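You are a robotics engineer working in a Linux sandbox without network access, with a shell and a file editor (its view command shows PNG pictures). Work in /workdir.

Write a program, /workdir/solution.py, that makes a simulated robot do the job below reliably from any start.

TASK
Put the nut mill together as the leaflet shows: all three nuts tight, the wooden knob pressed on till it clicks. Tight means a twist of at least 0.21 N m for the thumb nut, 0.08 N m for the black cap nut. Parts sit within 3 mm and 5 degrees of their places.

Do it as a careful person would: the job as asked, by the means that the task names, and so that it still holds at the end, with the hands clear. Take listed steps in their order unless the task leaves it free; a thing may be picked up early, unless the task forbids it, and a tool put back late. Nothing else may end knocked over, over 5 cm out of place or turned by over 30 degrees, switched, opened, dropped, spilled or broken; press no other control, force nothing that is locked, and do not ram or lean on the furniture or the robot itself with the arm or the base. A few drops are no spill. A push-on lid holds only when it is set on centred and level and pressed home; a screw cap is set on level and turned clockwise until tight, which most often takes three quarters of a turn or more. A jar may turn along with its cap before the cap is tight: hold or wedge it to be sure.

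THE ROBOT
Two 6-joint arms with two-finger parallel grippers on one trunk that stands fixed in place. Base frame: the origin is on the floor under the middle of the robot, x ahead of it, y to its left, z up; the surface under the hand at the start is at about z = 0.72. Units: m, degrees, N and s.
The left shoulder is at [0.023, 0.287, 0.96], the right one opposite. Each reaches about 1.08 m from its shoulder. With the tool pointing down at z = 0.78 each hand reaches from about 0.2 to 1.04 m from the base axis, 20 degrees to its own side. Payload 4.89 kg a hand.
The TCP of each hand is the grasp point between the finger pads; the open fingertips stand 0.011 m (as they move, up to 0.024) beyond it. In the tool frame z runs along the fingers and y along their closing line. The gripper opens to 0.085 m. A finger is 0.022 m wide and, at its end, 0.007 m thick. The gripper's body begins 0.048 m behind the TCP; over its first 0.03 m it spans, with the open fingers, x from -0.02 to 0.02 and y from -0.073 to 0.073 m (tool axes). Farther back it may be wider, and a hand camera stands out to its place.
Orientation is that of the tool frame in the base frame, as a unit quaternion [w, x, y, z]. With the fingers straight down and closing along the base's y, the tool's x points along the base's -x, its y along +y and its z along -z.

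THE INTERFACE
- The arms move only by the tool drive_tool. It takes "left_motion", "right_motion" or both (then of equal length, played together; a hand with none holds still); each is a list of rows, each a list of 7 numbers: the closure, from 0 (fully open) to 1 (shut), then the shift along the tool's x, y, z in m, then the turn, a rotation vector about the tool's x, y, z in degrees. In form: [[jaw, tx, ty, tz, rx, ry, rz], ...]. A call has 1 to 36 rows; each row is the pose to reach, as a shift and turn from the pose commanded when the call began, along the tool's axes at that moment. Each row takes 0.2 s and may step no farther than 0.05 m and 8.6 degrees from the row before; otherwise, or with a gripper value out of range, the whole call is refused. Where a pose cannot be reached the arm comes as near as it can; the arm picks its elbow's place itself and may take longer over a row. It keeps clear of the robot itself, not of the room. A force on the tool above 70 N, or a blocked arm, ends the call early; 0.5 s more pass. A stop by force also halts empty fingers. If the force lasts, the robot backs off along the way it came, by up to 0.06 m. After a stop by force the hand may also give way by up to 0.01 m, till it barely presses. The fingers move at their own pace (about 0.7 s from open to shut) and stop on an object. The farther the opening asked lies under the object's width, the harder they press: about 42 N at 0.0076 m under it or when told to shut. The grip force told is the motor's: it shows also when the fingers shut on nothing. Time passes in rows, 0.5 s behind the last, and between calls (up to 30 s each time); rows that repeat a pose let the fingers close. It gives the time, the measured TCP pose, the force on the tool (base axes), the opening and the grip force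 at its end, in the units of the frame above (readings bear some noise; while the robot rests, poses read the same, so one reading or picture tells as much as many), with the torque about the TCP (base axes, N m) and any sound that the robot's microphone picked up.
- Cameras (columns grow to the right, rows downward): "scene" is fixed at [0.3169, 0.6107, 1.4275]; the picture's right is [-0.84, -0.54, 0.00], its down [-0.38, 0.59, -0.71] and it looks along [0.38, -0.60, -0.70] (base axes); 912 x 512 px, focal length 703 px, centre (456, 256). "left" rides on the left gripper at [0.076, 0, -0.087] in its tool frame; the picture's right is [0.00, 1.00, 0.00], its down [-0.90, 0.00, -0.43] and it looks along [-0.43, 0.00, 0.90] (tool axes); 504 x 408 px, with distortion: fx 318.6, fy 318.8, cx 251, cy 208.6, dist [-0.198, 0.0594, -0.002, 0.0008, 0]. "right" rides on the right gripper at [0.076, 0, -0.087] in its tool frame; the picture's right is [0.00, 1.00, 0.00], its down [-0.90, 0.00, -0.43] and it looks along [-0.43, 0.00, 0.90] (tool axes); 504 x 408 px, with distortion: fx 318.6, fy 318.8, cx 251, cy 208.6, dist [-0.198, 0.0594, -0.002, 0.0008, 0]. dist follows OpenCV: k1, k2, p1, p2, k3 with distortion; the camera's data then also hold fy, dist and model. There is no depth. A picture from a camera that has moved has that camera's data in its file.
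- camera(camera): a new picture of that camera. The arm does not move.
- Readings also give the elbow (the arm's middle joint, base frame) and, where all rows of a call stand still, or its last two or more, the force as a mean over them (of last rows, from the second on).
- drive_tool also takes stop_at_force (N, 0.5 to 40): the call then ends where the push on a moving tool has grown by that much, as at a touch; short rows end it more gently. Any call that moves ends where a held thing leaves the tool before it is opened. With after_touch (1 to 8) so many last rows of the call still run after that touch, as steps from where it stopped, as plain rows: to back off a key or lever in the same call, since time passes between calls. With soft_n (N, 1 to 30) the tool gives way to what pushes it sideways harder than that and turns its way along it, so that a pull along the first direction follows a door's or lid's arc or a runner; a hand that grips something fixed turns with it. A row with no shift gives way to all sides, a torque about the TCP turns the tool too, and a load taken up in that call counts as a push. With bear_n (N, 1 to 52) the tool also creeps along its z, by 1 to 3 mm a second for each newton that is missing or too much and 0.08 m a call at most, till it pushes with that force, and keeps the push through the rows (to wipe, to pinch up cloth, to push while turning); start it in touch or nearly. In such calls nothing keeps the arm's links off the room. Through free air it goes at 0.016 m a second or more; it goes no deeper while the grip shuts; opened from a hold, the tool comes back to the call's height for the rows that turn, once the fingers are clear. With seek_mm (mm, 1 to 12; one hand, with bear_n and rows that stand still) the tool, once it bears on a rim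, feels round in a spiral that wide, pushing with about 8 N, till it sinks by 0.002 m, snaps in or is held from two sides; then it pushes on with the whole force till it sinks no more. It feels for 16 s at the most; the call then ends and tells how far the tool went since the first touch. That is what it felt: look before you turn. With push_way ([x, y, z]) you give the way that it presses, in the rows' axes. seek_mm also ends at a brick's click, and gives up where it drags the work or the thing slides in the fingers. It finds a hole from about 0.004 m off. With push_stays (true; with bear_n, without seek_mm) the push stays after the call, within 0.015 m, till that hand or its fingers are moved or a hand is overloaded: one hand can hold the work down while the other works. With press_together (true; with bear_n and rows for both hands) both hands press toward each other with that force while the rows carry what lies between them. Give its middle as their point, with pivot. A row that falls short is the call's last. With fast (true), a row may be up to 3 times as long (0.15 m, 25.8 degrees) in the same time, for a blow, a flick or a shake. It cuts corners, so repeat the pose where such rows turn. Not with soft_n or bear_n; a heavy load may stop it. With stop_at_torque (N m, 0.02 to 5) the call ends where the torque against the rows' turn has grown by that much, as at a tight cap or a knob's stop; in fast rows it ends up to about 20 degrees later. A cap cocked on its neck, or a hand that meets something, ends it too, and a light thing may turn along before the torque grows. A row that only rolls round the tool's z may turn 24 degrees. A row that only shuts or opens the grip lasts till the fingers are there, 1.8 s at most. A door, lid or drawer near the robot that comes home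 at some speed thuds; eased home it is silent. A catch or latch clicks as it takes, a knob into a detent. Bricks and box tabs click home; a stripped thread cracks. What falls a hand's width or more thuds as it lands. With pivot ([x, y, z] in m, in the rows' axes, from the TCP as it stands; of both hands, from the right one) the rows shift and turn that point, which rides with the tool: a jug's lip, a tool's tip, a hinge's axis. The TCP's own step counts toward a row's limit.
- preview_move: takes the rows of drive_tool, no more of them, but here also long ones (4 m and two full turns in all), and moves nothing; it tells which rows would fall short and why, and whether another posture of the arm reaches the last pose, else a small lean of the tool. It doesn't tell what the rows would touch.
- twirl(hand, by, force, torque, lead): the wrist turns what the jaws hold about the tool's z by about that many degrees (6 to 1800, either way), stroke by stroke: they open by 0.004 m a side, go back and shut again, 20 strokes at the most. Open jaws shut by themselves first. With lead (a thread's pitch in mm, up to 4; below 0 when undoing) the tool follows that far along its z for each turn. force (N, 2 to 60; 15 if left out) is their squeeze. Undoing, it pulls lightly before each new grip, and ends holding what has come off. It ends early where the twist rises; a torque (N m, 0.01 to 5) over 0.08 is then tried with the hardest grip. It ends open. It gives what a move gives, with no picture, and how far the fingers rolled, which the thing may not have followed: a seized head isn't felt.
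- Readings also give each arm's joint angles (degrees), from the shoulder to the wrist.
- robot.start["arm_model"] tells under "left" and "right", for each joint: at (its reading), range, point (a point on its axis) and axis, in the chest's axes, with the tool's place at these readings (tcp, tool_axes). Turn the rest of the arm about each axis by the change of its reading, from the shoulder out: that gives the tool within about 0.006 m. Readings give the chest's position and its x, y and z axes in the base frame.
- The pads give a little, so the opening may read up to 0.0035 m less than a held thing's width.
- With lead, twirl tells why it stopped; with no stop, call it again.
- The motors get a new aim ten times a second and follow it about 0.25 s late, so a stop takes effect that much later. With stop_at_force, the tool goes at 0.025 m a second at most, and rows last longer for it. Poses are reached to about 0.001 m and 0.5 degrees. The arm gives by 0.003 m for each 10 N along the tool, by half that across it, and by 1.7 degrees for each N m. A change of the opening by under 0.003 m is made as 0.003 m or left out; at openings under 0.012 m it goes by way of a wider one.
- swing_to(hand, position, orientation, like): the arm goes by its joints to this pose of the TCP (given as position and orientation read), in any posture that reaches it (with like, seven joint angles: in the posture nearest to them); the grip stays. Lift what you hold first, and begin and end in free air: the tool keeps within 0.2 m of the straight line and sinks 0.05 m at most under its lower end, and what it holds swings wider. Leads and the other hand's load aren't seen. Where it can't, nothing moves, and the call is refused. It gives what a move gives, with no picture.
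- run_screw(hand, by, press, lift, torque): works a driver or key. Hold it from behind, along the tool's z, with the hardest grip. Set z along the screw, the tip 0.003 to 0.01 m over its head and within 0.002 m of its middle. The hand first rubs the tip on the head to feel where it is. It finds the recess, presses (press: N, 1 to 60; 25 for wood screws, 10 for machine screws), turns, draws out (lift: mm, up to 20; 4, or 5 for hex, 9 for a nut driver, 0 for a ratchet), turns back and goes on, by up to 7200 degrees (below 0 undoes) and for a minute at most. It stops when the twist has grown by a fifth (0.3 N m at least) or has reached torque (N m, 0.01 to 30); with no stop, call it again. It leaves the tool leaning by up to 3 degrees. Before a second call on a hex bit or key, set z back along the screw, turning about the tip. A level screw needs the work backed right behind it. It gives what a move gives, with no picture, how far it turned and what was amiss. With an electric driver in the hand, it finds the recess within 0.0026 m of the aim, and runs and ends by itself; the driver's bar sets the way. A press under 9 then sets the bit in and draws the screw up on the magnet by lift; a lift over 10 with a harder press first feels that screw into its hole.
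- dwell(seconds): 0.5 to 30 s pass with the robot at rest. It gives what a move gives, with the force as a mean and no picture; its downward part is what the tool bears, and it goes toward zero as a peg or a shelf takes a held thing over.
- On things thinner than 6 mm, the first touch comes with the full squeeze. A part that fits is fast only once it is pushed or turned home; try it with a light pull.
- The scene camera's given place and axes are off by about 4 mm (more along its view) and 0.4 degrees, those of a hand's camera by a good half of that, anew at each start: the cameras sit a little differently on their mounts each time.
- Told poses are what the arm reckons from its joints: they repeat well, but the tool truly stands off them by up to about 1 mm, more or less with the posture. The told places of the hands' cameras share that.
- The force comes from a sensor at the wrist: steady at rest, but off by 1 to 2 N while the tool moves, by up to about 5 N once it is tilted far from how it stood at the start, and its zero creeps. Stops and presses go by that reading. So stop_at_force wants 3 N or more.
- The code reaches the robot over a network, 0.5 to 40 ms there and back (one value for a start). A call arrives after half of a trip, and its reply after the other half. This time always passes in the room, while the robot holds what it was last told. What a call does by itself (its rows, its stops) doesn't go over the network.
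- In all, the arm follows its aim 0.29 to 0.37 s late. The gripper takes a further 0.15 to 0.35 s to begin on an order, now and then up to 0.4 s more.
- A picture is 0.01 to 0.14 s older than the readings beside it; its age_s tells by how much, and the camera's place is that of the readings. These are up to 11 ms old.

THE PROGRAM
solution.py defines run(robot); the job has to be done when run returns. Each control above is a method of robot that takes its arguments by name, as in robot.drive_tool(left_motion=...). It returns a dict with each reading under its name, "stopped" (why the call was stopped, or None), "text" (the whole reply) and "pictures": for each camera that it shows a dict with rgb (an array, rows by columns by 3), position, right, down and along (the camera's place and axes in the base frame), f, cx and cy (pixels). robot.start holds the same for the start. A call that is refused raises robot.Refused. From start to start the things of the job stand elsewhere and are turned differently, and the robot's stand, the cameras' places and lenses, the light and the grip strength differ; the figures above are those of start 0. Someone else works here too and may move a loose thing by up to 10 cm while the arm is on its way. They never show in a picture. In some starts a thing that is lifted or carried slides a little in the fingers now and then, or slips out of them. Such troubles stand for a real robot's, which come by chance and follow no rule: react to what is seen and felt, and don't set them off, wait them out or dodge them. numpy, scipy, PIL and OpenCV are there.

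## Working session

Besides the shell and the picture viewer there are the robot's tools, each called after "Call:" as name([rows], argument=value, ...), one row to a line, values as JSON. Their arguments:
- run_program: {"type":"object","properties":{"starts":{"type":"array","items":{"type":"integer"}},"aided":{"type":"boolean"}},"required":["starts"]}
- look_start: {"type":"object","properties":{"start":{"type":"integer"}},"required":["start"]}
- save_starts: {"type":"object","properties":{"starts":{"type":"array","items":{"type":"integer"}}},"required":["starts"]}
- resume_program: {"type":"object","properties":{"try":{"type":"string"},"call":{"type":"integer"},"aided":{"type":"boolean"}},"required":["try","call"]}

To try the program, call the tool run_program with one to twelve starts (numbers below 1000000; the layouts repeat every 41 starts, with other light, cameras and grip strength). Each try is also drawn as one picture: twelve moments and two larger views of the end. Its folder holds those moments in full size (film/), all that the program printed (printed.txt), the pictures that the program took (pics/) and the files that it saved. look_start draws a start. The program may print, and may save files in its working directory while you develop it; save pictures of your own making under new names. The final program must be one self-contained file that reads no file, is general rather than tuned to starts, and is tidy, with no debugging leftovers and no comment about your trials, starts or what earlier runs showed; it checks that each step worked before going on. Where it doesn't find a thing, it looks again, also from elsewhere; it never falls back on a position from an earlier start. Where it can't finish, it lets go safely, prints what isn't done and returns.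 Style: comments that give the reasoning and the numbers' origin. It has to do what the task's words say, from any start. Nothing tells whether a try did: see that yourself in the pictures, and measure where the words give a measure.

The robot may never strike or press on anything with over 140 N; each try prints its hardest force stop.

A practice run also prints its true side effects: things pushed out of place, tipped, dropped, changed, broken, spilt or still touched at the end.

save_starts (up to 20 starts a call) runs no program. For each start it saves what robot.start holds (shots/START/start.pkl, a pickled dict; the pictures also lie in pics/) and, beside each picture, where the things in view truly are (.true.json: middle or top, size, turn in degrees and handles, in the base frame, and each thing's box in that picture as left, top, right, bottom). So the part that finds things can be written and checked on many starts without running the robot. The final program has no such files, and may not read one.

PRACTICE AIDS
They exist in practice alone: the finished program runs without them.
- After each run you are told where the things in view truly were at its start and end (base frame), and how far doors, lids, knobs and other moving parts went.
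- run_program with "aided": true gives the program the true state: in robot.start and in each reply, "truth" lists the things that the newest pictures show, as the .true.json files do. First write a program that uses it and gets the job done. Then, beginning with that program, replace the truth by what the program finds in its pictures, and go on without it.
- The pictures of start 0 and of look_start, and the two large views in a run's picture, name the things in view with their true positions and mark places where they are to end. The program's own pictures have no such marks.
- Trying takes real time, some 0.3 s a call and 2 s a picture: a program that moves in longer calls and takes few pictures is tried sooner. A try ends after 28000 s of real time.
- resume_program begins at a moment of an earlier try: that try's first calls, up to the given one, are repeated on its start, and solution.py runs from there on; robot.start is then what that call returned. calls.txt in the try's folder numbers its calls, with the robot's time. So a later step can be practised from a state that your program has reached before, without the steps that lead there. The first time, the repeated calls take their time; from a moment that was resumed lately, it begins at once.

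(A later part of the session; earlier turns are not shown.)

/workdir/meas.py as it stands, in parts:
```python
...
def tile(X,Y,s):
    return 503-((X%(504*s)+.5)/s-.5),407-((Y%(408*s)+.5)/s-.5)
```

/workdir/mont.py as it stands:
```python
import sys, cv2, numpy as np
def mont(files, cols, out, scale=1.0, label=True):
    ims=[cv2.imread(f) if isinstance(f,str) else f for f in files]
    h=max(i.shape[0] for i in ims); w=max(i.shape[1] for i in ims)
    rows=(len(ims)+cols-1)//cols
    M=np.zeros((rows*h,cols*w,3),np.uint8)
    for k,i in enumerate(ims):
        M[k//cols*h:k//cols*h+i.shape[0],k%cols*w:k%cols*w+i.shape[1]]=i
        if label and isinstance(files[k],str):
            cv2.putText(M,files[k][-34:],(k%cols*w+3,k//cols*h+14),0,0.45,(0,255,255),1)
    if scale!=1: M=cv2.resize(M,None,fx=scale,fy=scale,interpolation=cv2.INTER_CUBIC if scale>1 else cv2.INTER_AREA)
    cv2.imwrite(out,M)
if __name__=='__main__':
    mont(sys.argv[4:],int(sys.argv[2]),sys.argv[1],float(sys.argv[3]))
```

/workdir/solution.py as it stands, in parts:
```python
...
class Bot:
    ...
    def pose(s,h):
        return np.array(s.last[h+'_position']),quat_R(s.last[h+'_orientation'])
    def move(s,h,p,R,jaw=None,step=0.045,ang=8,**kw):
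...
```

View /workdir/v/a.png

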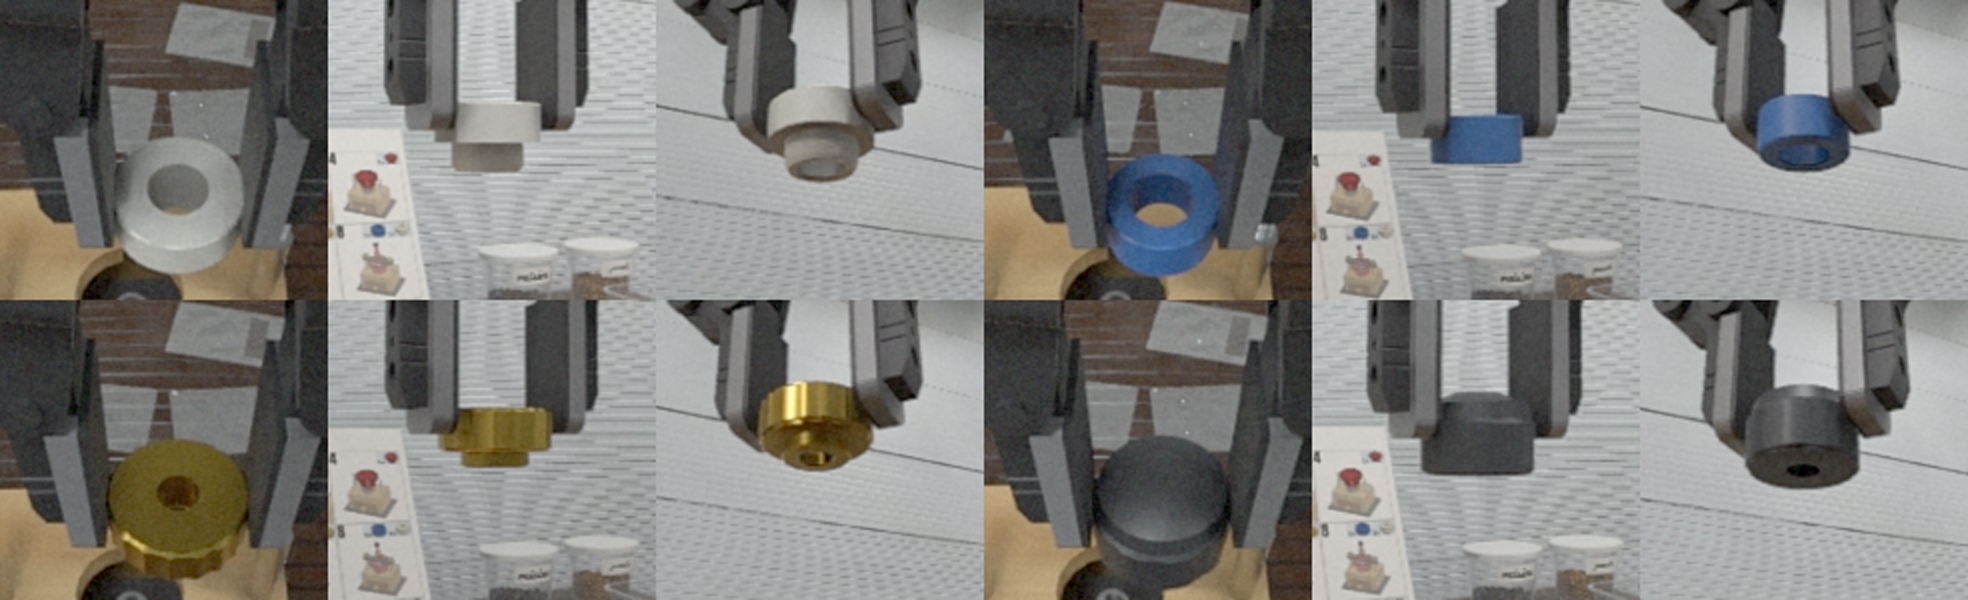

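View /workdir/v/b.png

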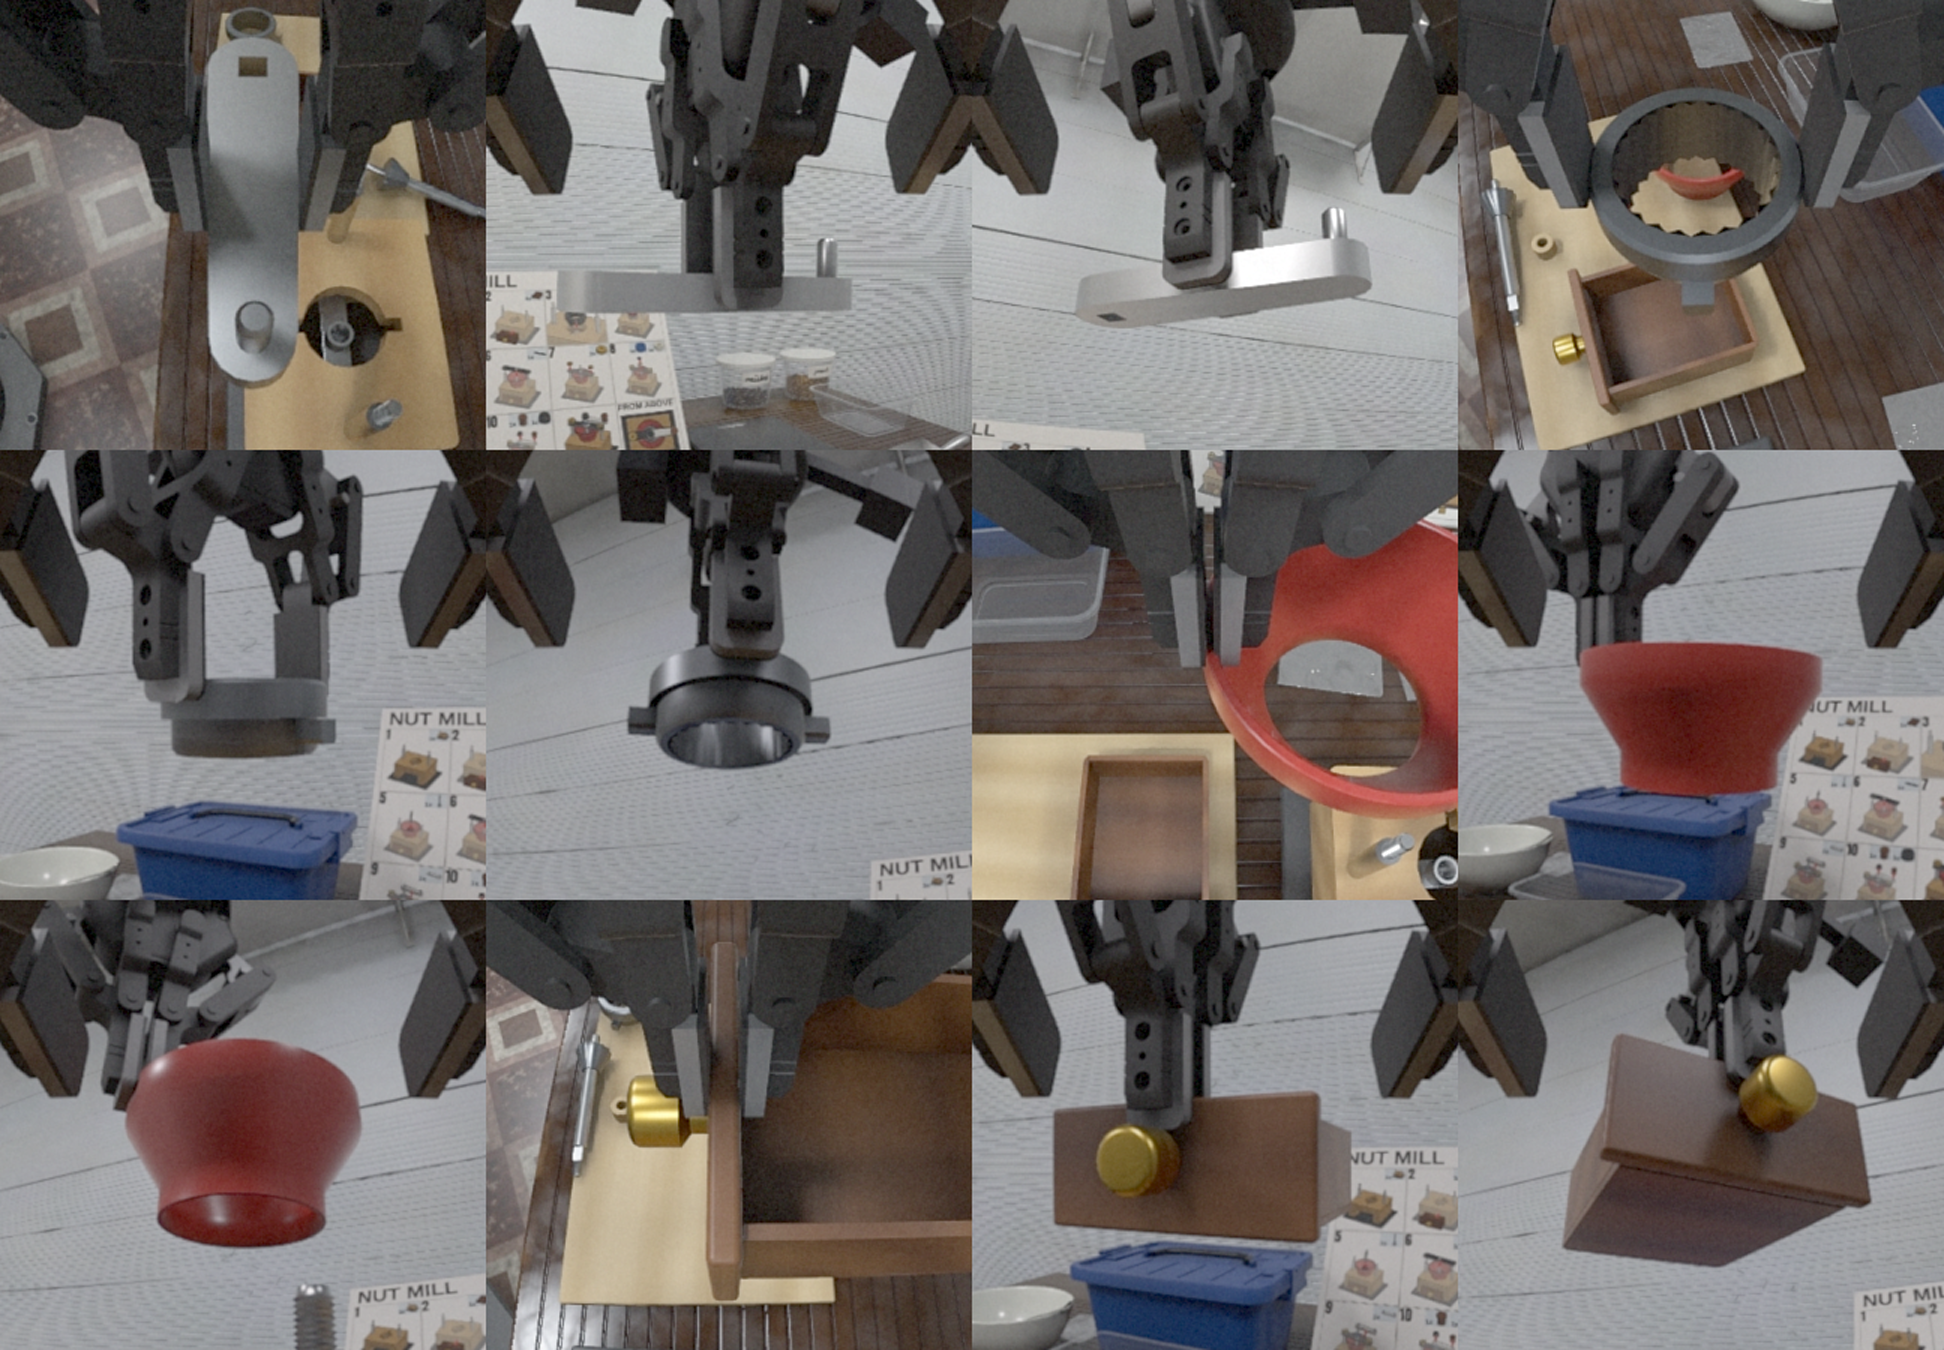

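```bash
cd /workdir; ls -la --time-style=full-iso runs/010_start33/ runs/010_start20/ | grep -E "calls|log.pkl|solution|film.png"
mkdir -p src; cat > src/10_solids.py <<'E'
import functools
import itertools

import cv2
import numpy as np
from scipy.ndimage import map_coordinates
from scipy.spatial.transform import Rotation

MM = 0.001
X, Y, Z = np.eye(3)


# ---------------------------------------------------------------- rigid frames

def unit(v):
    v = np.asarray(v, float)
    return v / (np.linalg.norm(v, axis=-1, keepdims=True) + 1e-12)


def frame(position=(0, 0, 0), axes=None):
    """A pose as a 4 x 4 matrix."""
    pose = np.eye(4)
    pose[:3, 3] = position
    if axes is not None:
        pose[:3, :3] = axes
    return pose


def shift(x=0.0, y=0.0, z=0.0):
    return frame((x, y, z))


def turn(axis, degrees):
    return frame(axes=Rotation.from_rotvec(unit(axis) * np.radians(degrees)).as_matrix())


def screw(vector):
    """The pose for six numbers: a shift (m) and a rotation vector (rad)."""
    return frame(vector[:3], Rotation.from_rotvec(vector[3:]).as_matrix())


def unscrew(pose):
    return np.r_[pose[:3, 3], Rotation.from_matrix(pose[:3, :3]).as_rotvec()]


def inverse(pose):
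    return frame(-pose[:3, :3].T @ pose[:3, 3], pose[:3, :3].T)


def apply(pose, points):
    return np.asarray(points) @ pose[:3, :3].T + pose[:3, 3]


def angle_between(a, b):
    return np.degrees(np.arccos(np.clip(unit(a) @ unit(b), -1, 1)))


def swing(a, b):
    """The shortest turn that brings direction a onto direction b."""
    axis = np.cross(a, b)
    if np.linalg.norm(axis) < 1e-9:
        axis = np.cross(a, X if abs(unit(a)[0]) < 0.9 else Y)
    return turn(axis, angle_between(a, b))


def about(point, rotation):
    """A rotation, carried out around a point."""
    return frame(point) @ rotation @ frame(-np.asarray(point))


def heading(pose):
    return np.degrees(np.arctan2(pose[1, 0], pose[0, 0]))


def wrap(degrees, period=360.0):
    return (degrees + period / 2) % period - period / 2


def apart(a, b):
    """Distance (m) and angle (degrees) between two poses."""
    step = unscrew(inverse(a) @ b)
    return np.linalg.norm(step[:3]), np.degrees(np.linalg.norm(step[3:]))


# ---------------------------------------------------------------- solids
# A solid is a flat outline that is either spun or extruded. It tells the signed distance of any
# point (for collisions and lines of sight) and lists points on its edges and faces (for pictures).

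def arc(x, y, radius, start=0, end=360, pieces=32):
    angles = np.radians(np.linspace(start, end, pieces + 1))
    points = np.c_[x + radius * np.cos(angles), y + radius * np.sin(angles)]
    return points[:-1] if abs(end - start) == 360 else points


def rectangle(x0, x1, y0, y1, radius=0):
    if not radius:
        return np.array([(x1, y1), (x0, y1), (x0, y0), (x1, y0)], float)
    middles = rectangle(x0 + radius, x1 - radius, y0 + radius, y1 - radius)
    return np.vstack([arc(x, y, radius, 90 * k, 90 * k + 90, 5) for k, (x, y) in enumerate(middles)])


class Outline:
    """A polygon with holes (given in mm, counter-clockwise) and its table of signed distances."""

    def __init__(self, outer, holes=()):
        self.loops = [np.array(outer, float) * MM] + [np.array(hole, float)[::-1] * MM for hole in holes]
        self.low, self.high = self.loops[0].min(0) - 12 * MM, self.loops[0].max(0) + 12 * MM
        self.cell = max(0.4 * MM, (self.high - self.low).max() / 200)

    @functools.cached_property
    def table(self):
        axes = [np.arange(low, high + self.cell, self.cell) for low, high in zip(self.low, self.high)]
        x, y = np.meshgrid(*axes, indexing="ij")
        nearest, inside = np.full(x.shape, np.inf), np.zeros(x.shape, bool)
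        for loop in self.loops:
            for (ax, ay), (bx, by) in zip(loop, np.roll(loop, -1, 0)):
                dx, dy = bx - ax, by - ay
                along = np.clip(((x - ax) * dx + (y - ay) * dy) / (dx * dx + dy * dy + 1e-18), 0, 1)
                if ax or bx:  # a side on x = 0 is the axis of a spun solid, not a face
                    nearest = np.minimum(nearest, np.hypot(x - ax - along * dx, y - ay - along * dy))
                inside ^= ((ay > y) != (by > y)) & (x < ax + (y - ay) * dx / (dy or 1e-12))
        return np.where(inside, -nearest, nearest)

    def distance(self, x, y):
        cx, cy = np.clip(x, self.low[0], self.high[0]), np.clip(y, self.low[1], self.high[1])
        inner = map_coordinates(self.table, [(cx - self.low[0]) / self.cell, (cy - self.low[1]) / self.cell],
                                order=1, mode="nearest")
        beyond = np.hypot(x - cx, y - cy)
        return np.where(beyond > 0, np.hypot(inner, beyond), inner)

    def sides(self):
        """Each side as: start, end, its outward normal and that of the side before."""
        for loop in self.loops:
            ends = np.roll(loop, -1, 0)
            normals = unit(ends - loop)[:, ::-1] * (1, -1)
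            yield from zip(loop, ends, normals, np.roll(normals, 1, 0))


def spaced(a, b, step):
    count = max(1, round(np.linalg.norm(np.subtract(b, a)) / step + 0.123))
    return a + np.outer((np.arange(count) + 0.5) / count, np.subtract(b, a))


def edge_rows(points, tangent, normal_a, normal_b, convex=True):
    """Edge points as rows: place, direction, the normals of the two faces that meet there, convexity."""
    columns = [np.broadcast_to(c, points.shape) for c in (points, tangent, normal_a, normal_b)]
    return np.hstack(columns + [np.full((len(points), 1), float(convex))])


class Spun:
    """A profile of (radius, height) corners, spun about the z axis of the pose `at`."""

    def __init__(self, profile, at=np.eye(4), colour=None):
        self.outline, self.at, self.colour = Outline(profile), at, colour

    def distance(self, points):
        return self.outline.distance(np.maximum(np.hypot(points[:, 0], points[:, 1]), self.outline.cell), points[:, 2])

    @staticmethod
    def spin(pair, angles):
        return np.c_[pair[0] * np.cos(angles), pair[0] * np.sin(angles), np.full(len(angles), pair[1])]

    @staticmethod
    def round_about(radius, step, least):
        count = max(least, round(2 * np.pi * radius / step))
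        return (np.arange(count) + 0.5) * 2 * np.pi / count

    def edges(self, step):
        # Lines along the profile, 5 degrees apart: those at the limb become the outline in a picture.
        lines, half = np.radians(np.arange(0, 360, 5)), np.radians(2.5)
        for a, b, normal, before in self.outline.sides():
            if a[0] > 0:
                angles = self.round_about(a[0], step, 12)
                yield edge_rows(self.spin(a, angles), self.spin((1, 0), angles + np.pi / 2), self.spin(normal, angles),
                                self.spin(before, angles), before[0] * normal[1] - before[1] * normal[0] > 0)
            if normal[0] > 0.1:
                for point in spaced(a, b, step):
                    yield edge_rows(self.spin(point, lines), self.spin(unit(b - a), lines),
                                    self.spin(normal, lines + half), self.spin(normal, lines - half))

    def faces(self, step):
        for a, b, normal, _ in self.outline.sides():
            if a[0] or b[0]:
                for point in spaced(a, b, step):
                    angles = self.round_about(point[0], step, 4)
                    yield np.c_[self.spin(point, angles), self.spin(normal, angles)]


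class Slab:
    """An outline in the x-y plane of the pose `at`, extruded from bottom to top (mm)."""

    def __init__(self, outer, bottom, top, holes=(), at=np.eye(4), colour=None):
        self.outline, self.bottom, self.top = Outline(outer, holes), bottom * MM, top * MM
        self.at, self.colour = at, colour

    def distance(self, points):
        across = self.outline.distance(points[:, 0], points[:, 1])
        along = np.maximum(self.bottom - points[:, 2], points[:, 2] - self.top)
        return np.where((across > 0) & (along > 0), np.hypot(across, along), np.maximum(across, along))

    def rim(self, step):
        """Points round the outline, with their normals; of very short sides only some give one."""
        walked = 0.0
        for a, b, normal, _ in self.outline.sides():
            walked += np.linalg.norm(b - a)
            if walked > 0.6 * step:
                walked = 0.0
                yield spaced(np.r_[a, 0], np.r_[b, 0], step), np.r_[normal, 0]

    def edges(self, step):
        for points, normal in self.rim(step):
            for height, face in ((self.bottom, -Z), (self.top, Z)):
                yield edge_rows(points + height * Z, np.cross(Z, normal), normal, face)
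        for a, _, normal, before in self.outline.sides():
            yield edge_rows(spaced(np.r_[a, self.bottom], np.r_[a, self.top], step), Z, np.r_[normal, 0],
                            np.r_[before, 0], before[0] * normal[1] - before[1] * normal[0] > 0)

    def faces(self, step):
        for points, normal in self.rim(step):
            for height in spaced(self.bottom * Z, self.top * Z, step):
                yield np.c_[points + height, np.tile(normal, (len(points), 1))]
        low, high = self.outline.loops[0].min(0), self.outline.loops[0].max(0)
        x, y = (grid.ravel() for grid in np.meshgrid(*spaced(low, high, step * 1.4).T))
        flat = np.c_[x, y, 0 * x][self.outline.distance(x, y) < -0.5 * MM]
        for height, face in ((self.bottom, -Z), (self.top, Z)):
            yield np.c_[flat + height * Z, np.tile(face, (len(flat), 1))]


def box(x0, x1, y0, y1, z0, z1, **more):
    return Slab(rectangle(x0, x1, y0, y1), z0, z1, **more)


def rod(radius, bottom, top, **more):
    return Spun([(0, bottom), (radius, bottom), (radius, top), (0, top)], **more)


class Shape:
    """A rigid union of solids. `folds` is its symmetry about z: 0 for round, else how often it repeats."""

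    def __init__(self, name, solids, step=2.0, folds=1, colour=None):
        self.name, self.solids, self.step, self.folds, self.colour = name, solids, step * MM, folds, colour
        self.into = [inverse(solid.at) for solid in solids]
        self.templates = {}

    def distance(self, points):
        return np.min([s.distance(apply(into, points)) for s, into in zip(self.solids, self.into)], axis=0)

    def gather(self, kind, step):
        """The edge or face rows of all solids in the shape's frame, and the solid that each belongs to."""
        blocks = []
        for solid in self.solids:
            rows = np.vstack(list(getattr(solid, kind)(step)))
            for k in range(0, rows.shape[1] - 2, 3):
                rows[:, k:k + 3] = rows[:, k:k + 3] @ solid.at[:3, :3].T
            rows[:, :3] += solid.at[:3, 3]
            blocks.append(rows)
        return np.vstack(blocks), np.repeat(np.arange(len(blocks)), [len(rows) for rows in blocks])

    @functools.cached_property
    def edges(self):
        rows, _ = self.gather("edges", self.step)
        return rows[self.distance(rows[:, :3] + unit(rows[:, 6:9] + rows[:, 9:12]) * 0.8 * MM) > 0.1 * MM]

    @functools.cached_property
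    def faces(self):
        """Points on the surface with their normals, and the name of the colour at each."""
        rows, owner = self.gather("faces", 1.5 * self.step)
        bare = self.distance(rows[:, :3] + rows[:, 3:] * 0.8 * MM) > 0.1 * MM
        return rows[bare], np.array([s.colour or self.colour or "" for s in self.solids])[owner[bare]]

    @functools.cached_property
    def skin(self):
        """Points all over the surface, corners included, for collision tests."""
        return np.vstack([self.faces[0][:, :3], self.edges[self.sharp(self.edges), :3]])

    @functools.cached_property
    def middle(self):
        return (self.skin.min(0) + self.skin.max(0)) / 2

    @functools.cached_property
    def radius(self):
        return np.linalg.norm(self.skin - self.middle, axis=1).max()

    @staticmethod
    def sharp(rows):
        return np.sum(rows[:, 6:9] * rows[:, 9:12], 1) < np.cos(np.radians(28))

    def hides(self, points, eye):
        """Which of these points the shape hides from the eye (both in its frame); marches along the rays."""
        rays, hidden = unit(eye - points), np.zeros(len(points), bool)
        nearest = np.sum((self.middle - points) * rays, 1)
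        half = np.sqrt(np.maximum(self.radius ** 2 + nearest ** 2 - np.sum((self.middle - points) ** 2, 1), 0))
        gone = np.maximum(nearest - half, 1.0 * MM)
        end = np.minimum(nearest + half, np.linalg.norm(eye - points, axis=1))
        for count in range(30):
            live = np.flatnonzero(~hidden & (gone < end))
            if not len(live):
                break
            free = self.distance(points[live] + rays[live] * gone[live, None])
            hidden[live] = free < -0.05 * MM
            gone[live] += np.maximum(free, (1.2 + 0.1 * count) * MM)
        return hidden

    def contour(self, eye):
        """The edge points that show from the eye: place, direction, and how sure they are to show as an edge."""
        rows = self.edges
        to_eye = eye - rows[:, :3]
        front_a, front_b = np.sum(to_eye * rows[:, 6:9], 1) > 0, np.sum(to_eye * rows[:, 9:12], 1) > 0
        limb = (front_a != front_b) & (rows[:, 12] > 0)
        shown = limb | (front_a & front_b & self.sharp(rows))
        rows, limb = rows[shown], limb[shown]
        clear = ~self.hides(rows[:, :3] + unit(rows[:, 6:9] + rows[:, 9:12]) * 0.5 * MM, eye)
        return rows[clear, :3], rows[clear, 3:6], np.where(limb, 1.0, 0.6)[clear]

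    def surface(self, eye):
        """The face points that show from the eye, and their colours' names."""
        rows, colours = self.faces
        shown = np.flatnonzero(np.sum(unit(eye - rows[:, :3]) * rows[:, 3:], 1) > 0.4)
        shown = shown[::1 + len(shown) // 300]
        shown = shown[~self.hides(rows[shown, :3] + rows[shown, 3:] * 0.5 * MM, eye)]
        return rows[shown, :3], colours[shown]
E
cat > src/20_shapes.py <<'E'


# ---------------------------------------------------------------- the things, as measured (mm)
D = dict(
    mill=dict(bx=95, by=75, bz=12, wx=73.5, wy=58, ox=47, oz=54, tz0=76, tz=92, tx=75, ty=60, hr=26, kw=4.3, kl=35.5, kz=84,
              px=62, pr=6.7, pz=146, sr=3.8, sz=169.5, cy=8.5, cz=62, cr=8.5, ci=5, ct=70),
    drawer=dict(w=45, b=53, f=-53, h=40, t=4, pw=52, pf=-61, ph=46, kz=23, kr=11, k0=69, k1=87, nr=4.5),
    ring=dict(r=29, rb=25.3, ri=21.5, z1=12, z2=21.5, rt=26.5, h=24, ll=35, lw=3.7, l0=5),
    hopper=dict(rf=33, zf=13, r=51, zr=43, h=52, ri=48.3, rl=26, zl=14, rs=30),
    shaft=dict(fr=4, fz=15, cr=16, c1=17, c2=37, ct=9.5, r=6, z1=114, sq=4, z2=126, tr=3.6, h=140),
    bridge=dict(l=77, w=16, cr=8, h=8, hr=10, sx=62, sr=4.5),
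    nut=dict(r=14.7, rb=9, zb=4, h=15, ri=4),
    bush=dict(r=13.7, rb=9.5, zb=7.5, h=17.5, ri=6.4),
    collar=dict(r=12, h=12, ri=6.5),
    crank=dict(r0=14, r1=10, l=85, h=12, sq=4.3, pr=4, ph=27),
    cap=dict(r=14.8, z1=14, r2=13, z2=18, h=21, ri=4),
    knob=dict(r0=12.5, z1=18, r1=12.5, r=14, z2=30, r3=11, h=36, ri=4),
    board=dict(x=150, y=105, h=8),
    pad=dict(w=11, y0=0, y1=6.5, tip=0, l=37.5),
)
FORWARD = turn(X, 90)  # z along -y


def make(name, **over):
    d = type("d", (), {**D[name], **over})
    if name == "mill":
        s = np.degrees(np.arcsin(d.kw / d.hr))
        bore = np.vstack([arc(0, 0, d.hr, -90 + s, 90 - s, 20), [(d.kw, d.kl), (-d.kw, d.kl)],
                          arc(0, 0, d.hr, 90 + s, 270 - s, 20), [(-d.kw, -d.kl), (d.kw, -d.kl)]])
        post = [(0, d.tz), (d.pr, d.tz), (d.pr, d.pz), (d.sr, d.pz), (d.sr, d.sz), (0, d.sz)]
        return Shape("mill body", [
            Slab(rectangle(-d.bx, d.bx, -d.by, d.by, 3), 0, d.bz, colour="black"),
            Slab([(d.wx, d.wy), (-d.wx, d.wy), (-d.wx, -d.wy), (-d.ox, -d.wy), (-d.ox, 50), (d.ox, 50), (d.ox, -d.wy), (d.wx, -d.wy)], d.bz, d.oz),
            Slab(rectangle(-d.wx, d.wx, -d.wy, d.wy), d.oz, d.tz0, [rectangle(-47, 47, -48, 48)]),
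            Slab(rectangle(-d.tx, d.tx, -d.ty, d.ty, 3), d.tz0, d.tz, [bore]),
            Spun(post, shift(d.px * MM), "steel"), Spun(post, shift(-d.px * MM), "steel"),
            box(-47, 47, -d.cy, d.cy, d.cz - 5, d.cz, colour="steel"),
            Spun([(d.ci, d.cz), (d.cr, d.cz), (d.cr, d.ct), (d.ci, d.ct)], colour="steel"),
        ], 4, colour="wood")
    if name == "drawer":
        return Shape("drawer", [
            Slab(rectangle(-d.w, d.w, d.f - 1, d.b), 0, d.h, [rectangle(-d.w + d.t, d.w - d.t, d.f - .5, d.b - d.t)]),
            box(-d.w + 1, d.w - 1, d.f, d.b - 1, .01, 4), box(-d.pw, d.pw, d.pf, d.f, 0, d.ph),
            Spun([(0, -d.pf), (d.nr, -d.pf), (d.nr, d.k0 - 2), (d.kr, d.k0 + 2), (d.kr, d.k1 - 1.5), (d.kr - 1.5, d.k1), (0, d.k1)],
                 shift(z=d.kz * MM) @ FORWARD, "brass")], 3, colour="brown")
    if name == "ring":
        return Shape("grinding ring", [
            Spun([(d.ri - 2, 0), (d.rb, 0), (d.rb, d.z1), (d.r, d.z1), (d.r, d.z2), (d.rt, d.h), (d.ri, d.h)]),
            box(-d.lw, d.lw, 24, d.ll, d.l0, d.z1), box(-d.lw, d.lw, -d.ll, -24, d.l0, d.z1)], 2, 2, "steel")
    if name == "hopper":
        return Shape("hopper", [Spun([(d.rs, 0), (d.rf, 0), (d.rf, d.zf), (d.r, d.zr), (d.r, d.h), (d.ri, d.h), (d.ri, d.zr + .7),
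                                      (d.rl, d.zl), (d.rs, d.zl - 2)])], 3, 0, "red")
    if name == "shaft":
        return Shape("grinding shaft", [
            Spun([(0, 0), (d.fr, 0), (d.fr, d.fz), (d.cr, d.fz), (d.cr, d.c1), (d.ct, d.c2), (d.r, d.c2 + 1), (d.r, d.z1), (0, d.z1)]),
            rod(d.sq, d.z1, d.z2), rod(d.tr, d.z2, d.h)], 2, 0, "steel")
    if name == "bridge":
        return Shape("bridge", [Slab(rectangle(-d.l, d.l, -d.w, d.w, d.cr), 0, d.h,
                                     [arc(0, 0, d.hr), arc(d.sx, 0, d.sr), arc(-d.sx, 0, d.sr)])], 2.5, 2, "black")
    if name in ("nut", "bush"):
        return Shape(name, [Spun([(d.ri, 0), (d.rb, 0), (d.rb, d.zb), (d.r, d.zb), (d.r, d.h), (d.ri, d.h)])], 1.5, 0,
                     "brass" if name == "nut" else "white")
    if name == "collar":
        return Shape(name, [Spun([(d.ri, 0), (d.r, 0), (d.r, d.h), (d.ri, d.h)])], 1.5, 0, "blue")
    if name == "crank":
        return Shape(name, [Slab(np.vstack([arc(0, 0, d.r0, 87.3, 272.7, 20), arc(d.l, 0, d.r1, -87.3, 87.3, 16)]), 0, d.h,
                                 [rectangle(-d.sq, d.sq, -d.sq, d.sq)]), rod(d.pr, d.h, d.ph, at=shift(d.l * MM))], 2, 1, "steel")
    if name == "cap":
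        return Shape(name, [Spun([(0, 12), (d.ri, 12), (d.ri, 0), (d.r, 0), (d.r, d.z1), (d.r2, d.z1), (d.r2, d.z2),
                                  (d.r2 * .6, d.h - (d.h - d.z2) * .33), (0, d.h)])], 1.5, 0, "black")
    if name == "knob":
        return Shape(name, [Spun([(0, 15), (d.ri, 15), (d.ri, 0), (d.r0, 0), (d.r1, d.z1), (d.r, d.z2), ((d.r + d.r3) / 2 + .6, (d.z2 + d.h) / 2 + .3), (d.r3, d.h - 1), (0, d.h)])], 1.5, 0, "brown")
    if name == "board":
        return Shape(name, [box(-d.x, d.x, -d.y, d.y, 0, d.h)], 6, 2, "wood")


TABLE_Z = 0.72
FULL_GAP = 0.0854


def fingertip(gap):
    """How far the fingertips stand beyond the TCP: the fingers swing on links 57.5 mm long."""
    return 0.011 + np.sqrt(0.0575 ** 2 - (0.037 - (FULL_GAP - gap) / 2) ** 2) - 0.044


@functools.cache
def finger_shape(gap_mm):
    """One finger with its linkage (on the +y side), for this opening."""
    half, tip = gap_mm / 2, fingertip(gap_mm * MM) / MM
    knuckle = np.interp(gap_mm, (0, 30, 85), (64, 69, 72)), np.interp(gap_mm, (0, 30, 85), (-62, -72, -92))
    sideways = frame(axes=np.array([Y, Z, X]).T)
    return Shape("finger", [
        Slab([(half + 7.5, tip), (half, tip), (half, tip - 38), (half + 15, tip - 38), (half + 13.5, tip - 4), (half + 7.5, tip - 2)],
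             -11, 11, at=sideways),
        Slab([(half + 15, tip - 33), (half + 0.1, tip - 38), (min(half, 15) + 0.1, -48), (0.1, -48), (0.1, -104), (38, -104),
              (knuckle[0] - 6, knuckle[1] - 9), knuckle, (half + 34, tip - 46)], -19, 19, at=sideways)], 3)
E
cat > src/30_vision.py <<'E'


# ---------------------------------------------------------------- pictures

# The hand camera's nominal place on the tool, from the robot's description.
NOMINAL_MOUNT = frame((0.076, 0, -0.087), np.array([Y, unit((-0.9023, 0, -0.431)), unit((-0.431, 0, 0.9023))]).T)


def sample(image, pixels, interpolation=cv2.INTER_LINEAR):
    """The image's values at an array of (column, row) positions."""
    flat = pixels.reshape(-1, 2).astype(np.float32)
    padded = np.vstack([flat, np.zeros((256 - len(flat) % 256, 2), np.float32)]).reshape(-1, 256, 2)
    values = cv2.remap(image, padded, None, interpolation, borderMode=cv2.BORDER_REPLICATE)
    return values.reshape(-1, *image.shape[2:])[:len(flat)].reshape(pixels.shape[:-1] + image.shape[2:])


class View:
    """One picture of a hand camera, with the tool's pose and the opening at that moment."""

    def __init__(self, picture, correction, gap):
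        self.rgb = np.asarray(picture["rgb"], np.float32)
        axes = Rotation.from_matrix(np.array([picture["right"], picture["down"], picture["along"]]).T).as_matrix()
        self.told = frame(picture["position"], axes)
        self.correction, self.gap = correction, gap
        self.focal = np.array([picture["f"], picture.get("fy", picture["f"])])
        self.centre = np.array([picture["cx"], picture["cy"]])
        self.lens = np.asarray(picture.get("dist", np.zeros(5)), float)
        self.size = np.array(self.rgb.shape[1::-1])
        self.tool = self.told @ inverse(NOMINAL_MOUNT)

    @property
    def pose(self):
        return self.told @ self.correction

    def project(self, points):
        """Pixels of points that are given in the camera's frame; those far out of view land off the picture."""
        depth = np.maximum(points[..., 2], 0.005)
        x, y = points[..., 0] / depth, points[..., 1] / depth
        r2 = np.minimum(x * x + y * y, 2.0)
        k1, k2, p1, p2, k3 = self.lens
        radial = 1 + r2 * (k1 + r2 * (k2 + r2 * k3))
        return np.stack([x * radial + 2 * p1 * x * y + p2 * (r2 + 2 * x * x),
                         y * radial + p1 * (r2 + 2 * y * y) + 2 * p2 * x * y], -1) * self.focal + self.centre

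    def pixels(self, points):
        return self.project(apply(inverse(self.pose), points))

    @functools.cached_property
    def unblocked(self):
        """1 where the picture shows the room, 0 at its border and on the hand's own fingers."""
        mask = np.ones(self.rgb.shape[:2], np.uint8)
        to_camera = inverse(NOMINAL_MOUNT @ self.correction)
        for side in (1, -1):
            for solid in finger_shape(round(self.gap / MM)).solids:
                corners = [np.c_[solid.outline.loops[0], np.full(len(solid.outline.loops[0]), height)]
                           for height in (solid.bottom, solid.top)]
                corners = apply(solid.at, np.vstack(corners)) * (1, side, 1)
                if len(corners) > 12:
                    corners = corners[np.abs(corners[:, 1]) > self.gap / 2 - MM]
                pixels = self.project(apply(to_camera, corners))
                cv2.fillConvexPoly(mask, cv2.convexHull(np.round(pixels).astype(np.int32)), 0)
        mask[[0, -1], :] = mask[:, [0, -1]] = 0
        return cv2.erode(mask, np.ones((5, 5), np.uint8)).astype(np.float32)

    @functools.cached_property
    def slopes(self):
        """The picture's gradient to the right and downward, per colour, relative to the local brightness."""
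        smooth = cv2.GaussianBlur(self.rgb, (0, 0), 0.7)
        level = cv2.GaussianBlur(self.rgb.mean(2), (0, 0), 6)[..., None] + 25
        return [cv2.Scharr(smooth, cv2.CV_32F, *way, scale=1 / 32) / level for way in ((1, 0), (0, 1))]

    @functools.cached_property
    def grain(self):
        """The gradient that noise alone gives: most of a picture is plain."""
        return float(np.percentile(np.linalg.norm(self.slopes[0], axis=2), 40)) + 0.003

    def edge_peaks(self, pixels, normals, reach):
        """Along each normal: the offsets (pixels) of the three strongest edges, and their strengths from 0 to 1."""
        offsets = np.arange(-reach - 0.5, reach + 0.6, 0.5)
        tangents = normals[:, ::-1] * (1, -1)
        line = pixels[:, None] + offsets[:, None] * normals[:, None]
        gx, gy = (sum(sample(slope, line + side * tangents[:, None], cv2.INTER_CUBIC) for side in (-1, 0, 1)) / 3
                  for slope in self.slopes)
        across = np.linalg.norm(gx * normals[:, None, :1] + gy * normals[:, None, 1:], axis=2)
        along = np.linalg.norm(gx * tangents[:, None, :1] + gy * tangents[:, None, 1:], axis=2)
        left, mid, right = across[:, :-2], across[:, 1:-1], across[:, 2:]
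        clear = np.maximum(mid - 1.2 * along[:, 1:-1] - self.grain, 0)
        strength = np.where((mid > left) & (mid >= right), clear / (clear + 0.03), 0)
        place = offsets[1:-1] + 0.25 * (left - right) / np.minimum(left - 2 * mid + right, -1e-9)
        best = np.argsort(-strength, 1)[:, :3]
        return np.take_along_axis(np.clip(place, -reach - 1, reach + 1), best, 1), np.take_along_axis(strength, best, 1)


# ---------------------------------------------------------------- fitting shapes to pictures

class Thing:
    """A shape at a pose in the base frame."""

    def __init__(self, shape, pose):
        self.shape, self.pose = shape, pose

    @property
    def middle(self):
        return apply(self.pose, self.shape.middle)

    @property
    def axis(self):
        return self.pose[:3, 2]

    def distance(self, points):
        return self.shape.distance(apply(inverse(self.pose), points))


def outline_in(view, thing, others=()):
    """The thing's edge points that show in this view, in its own frame: place, direction and weight."""
    eye = view.pose[:3, 3]
    points, tangents, weights = thing.shape.contour(apply(inverse(thing.pose), eye))
    placed = apply(thing.pose, points)
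    shown = sample(view.unblocked, view.pixels(placed)) > 0.99
    for other in others:
        into = inverse(other.pose)
        shown[shown] = ~other.shape.hides(apply(into, placed[shown]), apply(into, eye))
    return points[shown], tangents[shown], weights[shown]


def linearise(view, pose, points, tangents):
    """Pixels and normals of edge points, and how far each moves along its normal per m of shift in the camera's frame."""
    to_camera = inverse(view.pose) @ pose
    seen = apply(to_camera, points)
    pixels = view.project(seen)
    rates = np.stack([(view.project(seen + 1e-5 * axis) - pixels) / 1e-5 for axis in (X, Y, Z)], -1)
    normals = unit(np.einsum("nij,nj->ni", rates, tangents @ to_camera[:3, :3].T))[:, ::-1] * (1, -1)
    return seen, pixels, normals, np.einsum("ni,nij->nj", normals, rates)


def robust_step(rates, offsets, strengths, weights, stiffness, pull, width):
    """The change of the unknowns that lays most edge points on edges; each may choose among its peaks."""
    step, rows = np.zeros(rates.shape[1]), np.arange(len(rates))
    for _ in range(4):
        misses = offsets - (rates @ step)[:, None]
        merit = strengths / (1 + (misses / width) ** 2) ** 2
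        chosen = np.argmax(merit, 1)
        weighted = rates.T * (merit[rows, chosen] * weights / max(width, 1.0) ** 2)
        step = np.linalg.solve(weighted @ rates + stiffness, weighted @ offsets[rows, chosen] + pull)
    return step, weighted @ rates


FINE = (3.0, 1.5, 0.9, 0.6, 0.6)  # how far off (pixels) an edge may lie in each round of a fit


def fit(shape, pose, views, slack, others=(), widths=FINE, held=False, expected=None):
    """Moves a shape's pose until its edges lie on those of the pictures; gives the pose and its score.

    slack: how far (mm along, degrees about the shape's axes) it may plausibly lie from the expected pose.
    held: the pose is in the tool's frame, and so differs in the room from view to view."""
    stiffness = np.diag(1 / (np.array(slack, float) * np.repeat((MM, np.pi / 180), 3)) ** 2)
    centre = frame(shape.middle)
    expected = inverse((pose if expected is None else expected) @ centre)
    for round_, width in enumerate(widths):
        placed = [view.tool @ pose if held else pose for view in views]
        if round_ % 2 == 0:
            outlines = [outline_in(view, Thing(shape, at), others) for view, at in zip(views, placed)]
        blocks = []
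        for view, at, (points, tangents, weights) in zip(views, placed, outlines):
            if len(points):
                _, pixels, normals, rates = linearise(view, at, points, tangents)
                rates = rates @ (inverse(view.pose) @ at)[:3, :3]
                blocks.append((np.c_[rates, np.cross(points - shape.middle, rates)],
                               *view.edge_peaks(pixels, normals, np.ceil(2 * width + 0.5)), weights))
        if not blocks:
            return pose, 0.0
        rates, offsets, strengths, weights = (np.concatenate(column) for column in zip(*blocks))
        step, _ = robust_step(rates, offsets, strengths, weights, stiffness,
                              -stiffness @ unscrew(expected @ pose @ centre), width)
        pose = pose @ centre @ screw(step) @ inverse(centre)
    support = np.max(strengths * np.exp(-0.5 * ((offsets - (rates @ step)[:, None]) / 0.8) ** 2), 1)
    return pose, float(support @ weights / (weights.sum() + 5))
E
cat > devlib.py <<'E'
import glob,pickle,sys,os
exec(''.join(open(f).read() for f in sorted(glob.glob('/workdir/src/[0-9]*.py'))))
from mont import mont
np.set_printoptions(precision=2,suppress=True,linewidth=160)
def draw(view,things,scale=3,crop=None,others=(),gamma=.7,size=None):
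    im=(255*(view.rgb[...,::-1]/255)**gamma).astype(np.uint8)
    im=cv2.resize(im,None,fx=scale,fy=scale,interpolation=cv2.INTER_CUBIC); allp=[]
    for t in things:
        P,T,w=outline_in(view,t,[o for o in others if o is not t])
        px=(view.pixels(apply(t.pose,P))+.5)*scale-.5; allp.append(px)
        for (u,v),ww in zip(px,w): cv2.circle(im,(int(u*16),int(v*16)),12,(0,255,0) if ww>.8 else (255,0,255),-1,cv2.LINE_AA,4)
    if crop:
        c=(view.pixels(things[0].middle)*scale).astype(int); h=int(crop*scale/2)
        im=cv2.copyMakeBorder(im,h,h,h,h,0); c=np.clip(c,0,view.size*scale); im=im[c[1]:c[1]+2*h,c[0]:c[0]+2*h]
    if size: im=cv2.resize(im,(size,size),interpolation=cv2.INTER_AREA)
    return cv2.rotate(im,cv2.ROTATE_180)
def bundle(name,obs,keys,corr=None,widths=(4,3,2,1.5,1,.8,.6,.6,.6),slack=(10,10,10,10,10,10),ds=1.5,verbose=True):
    """obs: list of [pose, [views]]; fits dims (keys), poses, and the correction matrices in corr (list of arrays, changed in place)"""
    corr=corr or []; d0=dict(D[name]); p0=[o[0].copy() for o in obs]
    for width in widths:
        sh=make(name); base,_=sh.gather('edges',sh.step); dd=[]
        for k in keys:
            s2=make(name,**{k:D[name][k]+1e-4}); r2,_=s2.gather('edges',s2.step)
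            dd.append((r2[:,:3]-base[:,:3])/1e-4 if len(r2)==len(base) else 0*base[:,:3])
        from scipy.spatial import cKDTree
        tree=cKDTree(base[:,:3]); n=len(keys)+6*len(obs)+6*len(corr); B=[]
        for i,(pose,views) in enumerate(obs):
            for v in views:
                P,T,w=outline_in(v,Thing(sh,pose))
                if not len(P): continue
                seen,px,nm,rt=linearise(v,pose,P,T); J=np.zeros((len(P),n)); ro=rt@(inverse(v.pose)@pose)[:3,:3]; idx=tree.query(P)[1]
                for j in range(len(keys)): J[:,j]=np.sum(ro*dd[j][idx],1)
                a=len(keys)+6*i; J[:,a:a+6]=np.c_[ro,np.cross(P,ro)]
                for j,c in enumerate(corr):
                    if c is v.correction: a=len(keys)+6*len(obs)+6*j; J[:,a:a+6]=-np.c_[rt,np.cross(seen,rt)]
                B.append((J,*v.edge_peaks(px,nm,np.ceil(2*width+.5)),w))
        J,o,s,w=(np.concatenate(c) for c in zip(*B))
        U=np.repeat((MM,np.pi/180),3)
        sig=np.r_[np.full(len(keys),ds),np.tile(np.array(slack)*U,len(obs)),np.tile(np.array([2,2,2,.2,.2,.2])*U,len(corr))]
        cur=np.concatenate([[D[name][k]-d0[k] for k in keys]]+[unscrew(inverse(a)@b[0]) for a,b in zip(p0,obs)]+[unscrew(c) for c in corr])
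        st,H=robust_step(J,o,s,w,np.diag(sig**-2.),-cur/sig**2,width)
        for j,k in enumerate(keys): D[name][k]+=st[j]
        for i in range(len(obs)): obs[i][0]=obs[i][0]@screw(st[len(keys)+6*i:][:6])
        for j,c in enumerate(corr): c[:]=c@screw(st[len(keys)+6*len(obs)+6*j:][:6])
    if verbose:
        sd=np.sqrt(np.diag(np.linalg.inv(H+np.diag(sig**-2.))))
        m=np.take_along_axis(o-(J@st)[:,None],np.argmax(s/(1+((o-(J@st)[:,None])/.8)**2)**2,1)[:,None],1)[:,0]
        print(name,' '.join('%s=%.2f(%.2f)'%(k,D[name][k],sd[j]*.5) for j,k in enumerate(keys)),'med|r|=%.2f'%np.median(abs(m)))
        for c in corr: print(' corr',unscrew(c)/U)
    return make(name)
E
cat > t1.py <<'E'
from devlib import *
import time
L=pickle.load(open('runs/009_start9/log.pkl','rb'))
C={'left':np.eye(4),'right':np.eye(4)}
V={h:[View(l['pic'],C[h],.0853) for l in L if l['name']=='mill' and l['hand']==h] for h in C}
print(unscrew(inverse(frame(*L[0]['pose']))@V['right'][0].tool)*1000)
obs=[[shift(.681,-.122,.72)@turn(Z,-90),V[h]] for h in C]
t=time.time()
bundle('mill',obs,[],list(C.values()),slack=(3,3,.5,.1,.1,2),widths=(6,4,3,2,1.5))
sh=bundle('mill',obs,list(D['mill']),list(C.values()),slack=(3,3,.01,.1,.1,2),widths=(3,2,2,1.5,1,.8,.6))
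print(time.time()-t,[o[0][:3,3]*1000 for o in obs])
mont([draw(V['right'][k],[Thing(sh,obs[0][0])],3,310) for k in (0,2)],2,'v/a.png')
E
python3 t1.py
```

```text
-rw-r--r--  1 agent agent    1217 1970-01-01 00:00:00.000000000 +0000 calls.txt
-rw-r--r--  1 agent agent 1616201 1970-01-01 00:00:00.000000000 +0000 film.png
-rw-r--r--  1 agent agent 5596079 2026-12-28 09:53:46.128006488 +0000 log.pkl
-rw-r--r--  1 agent agent    4937 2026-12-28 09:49:26.463636014 +0000 solution.py
-rw-r--r--  1 agent agent    2055 1970-01-01 00:00:00.000000000 +0000 calls.txt
-rw-r--r--  1 agent agent 1631967 1970-01-01 00:00:00.000000000 +0000 film.png
-rw-r--r--  1 agent agent 9327587 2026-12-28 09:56:53.788006488 +0000 log.pkl
-rw-r--r--  1 agent agent    4937 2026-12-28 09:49:24.413395216 +0000 solution.py
[-0.63  0.56  1.52 -0.54  1.29 -0.97]
mill  med|r|=0.72
 corr [0.52 4.14 3.49 1.01 0.29 0.2 ]
 corr [-0.51  1.51  0.36  0.66 -0.03  0.09]
mill bx=94.04(0.15) by=73.58(0.12) bz=9.45(0.19) wx=73.59(0.12) wy=59.84(0.10) ox=46.15(0.14) oz=54.83(0.15) tz0=77.39(0.10) tz=91.62(0.06) tx=76.11(0.12) ty=62.08(0.10) hr=26.15(0.04) kw=4.52(0.03) kl=36.00(0.08) kz=84.00(0.75) px=63.03(0.10) pr=6.41(0.02) pz=145.81(0.12) sr=3.92(0.02) sz=168.29(0.14) cy=8.69(0.04) cz=61.21(0.15) cr=8.69(0.04) ci=6.15(0.05) ct=75.27(0.11) med|r|=0.29
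 corr [ 0.17 -0.2   0.52  0.04  0.37  0.06]
 corr [-2.03 -1.62 -2.83 -0.05  0.35 -0.02]
28.98567295074463 [array([ 682.25, -122.6 ,  719.73]), array([ 681.16, -121.49,  718.97])]
```

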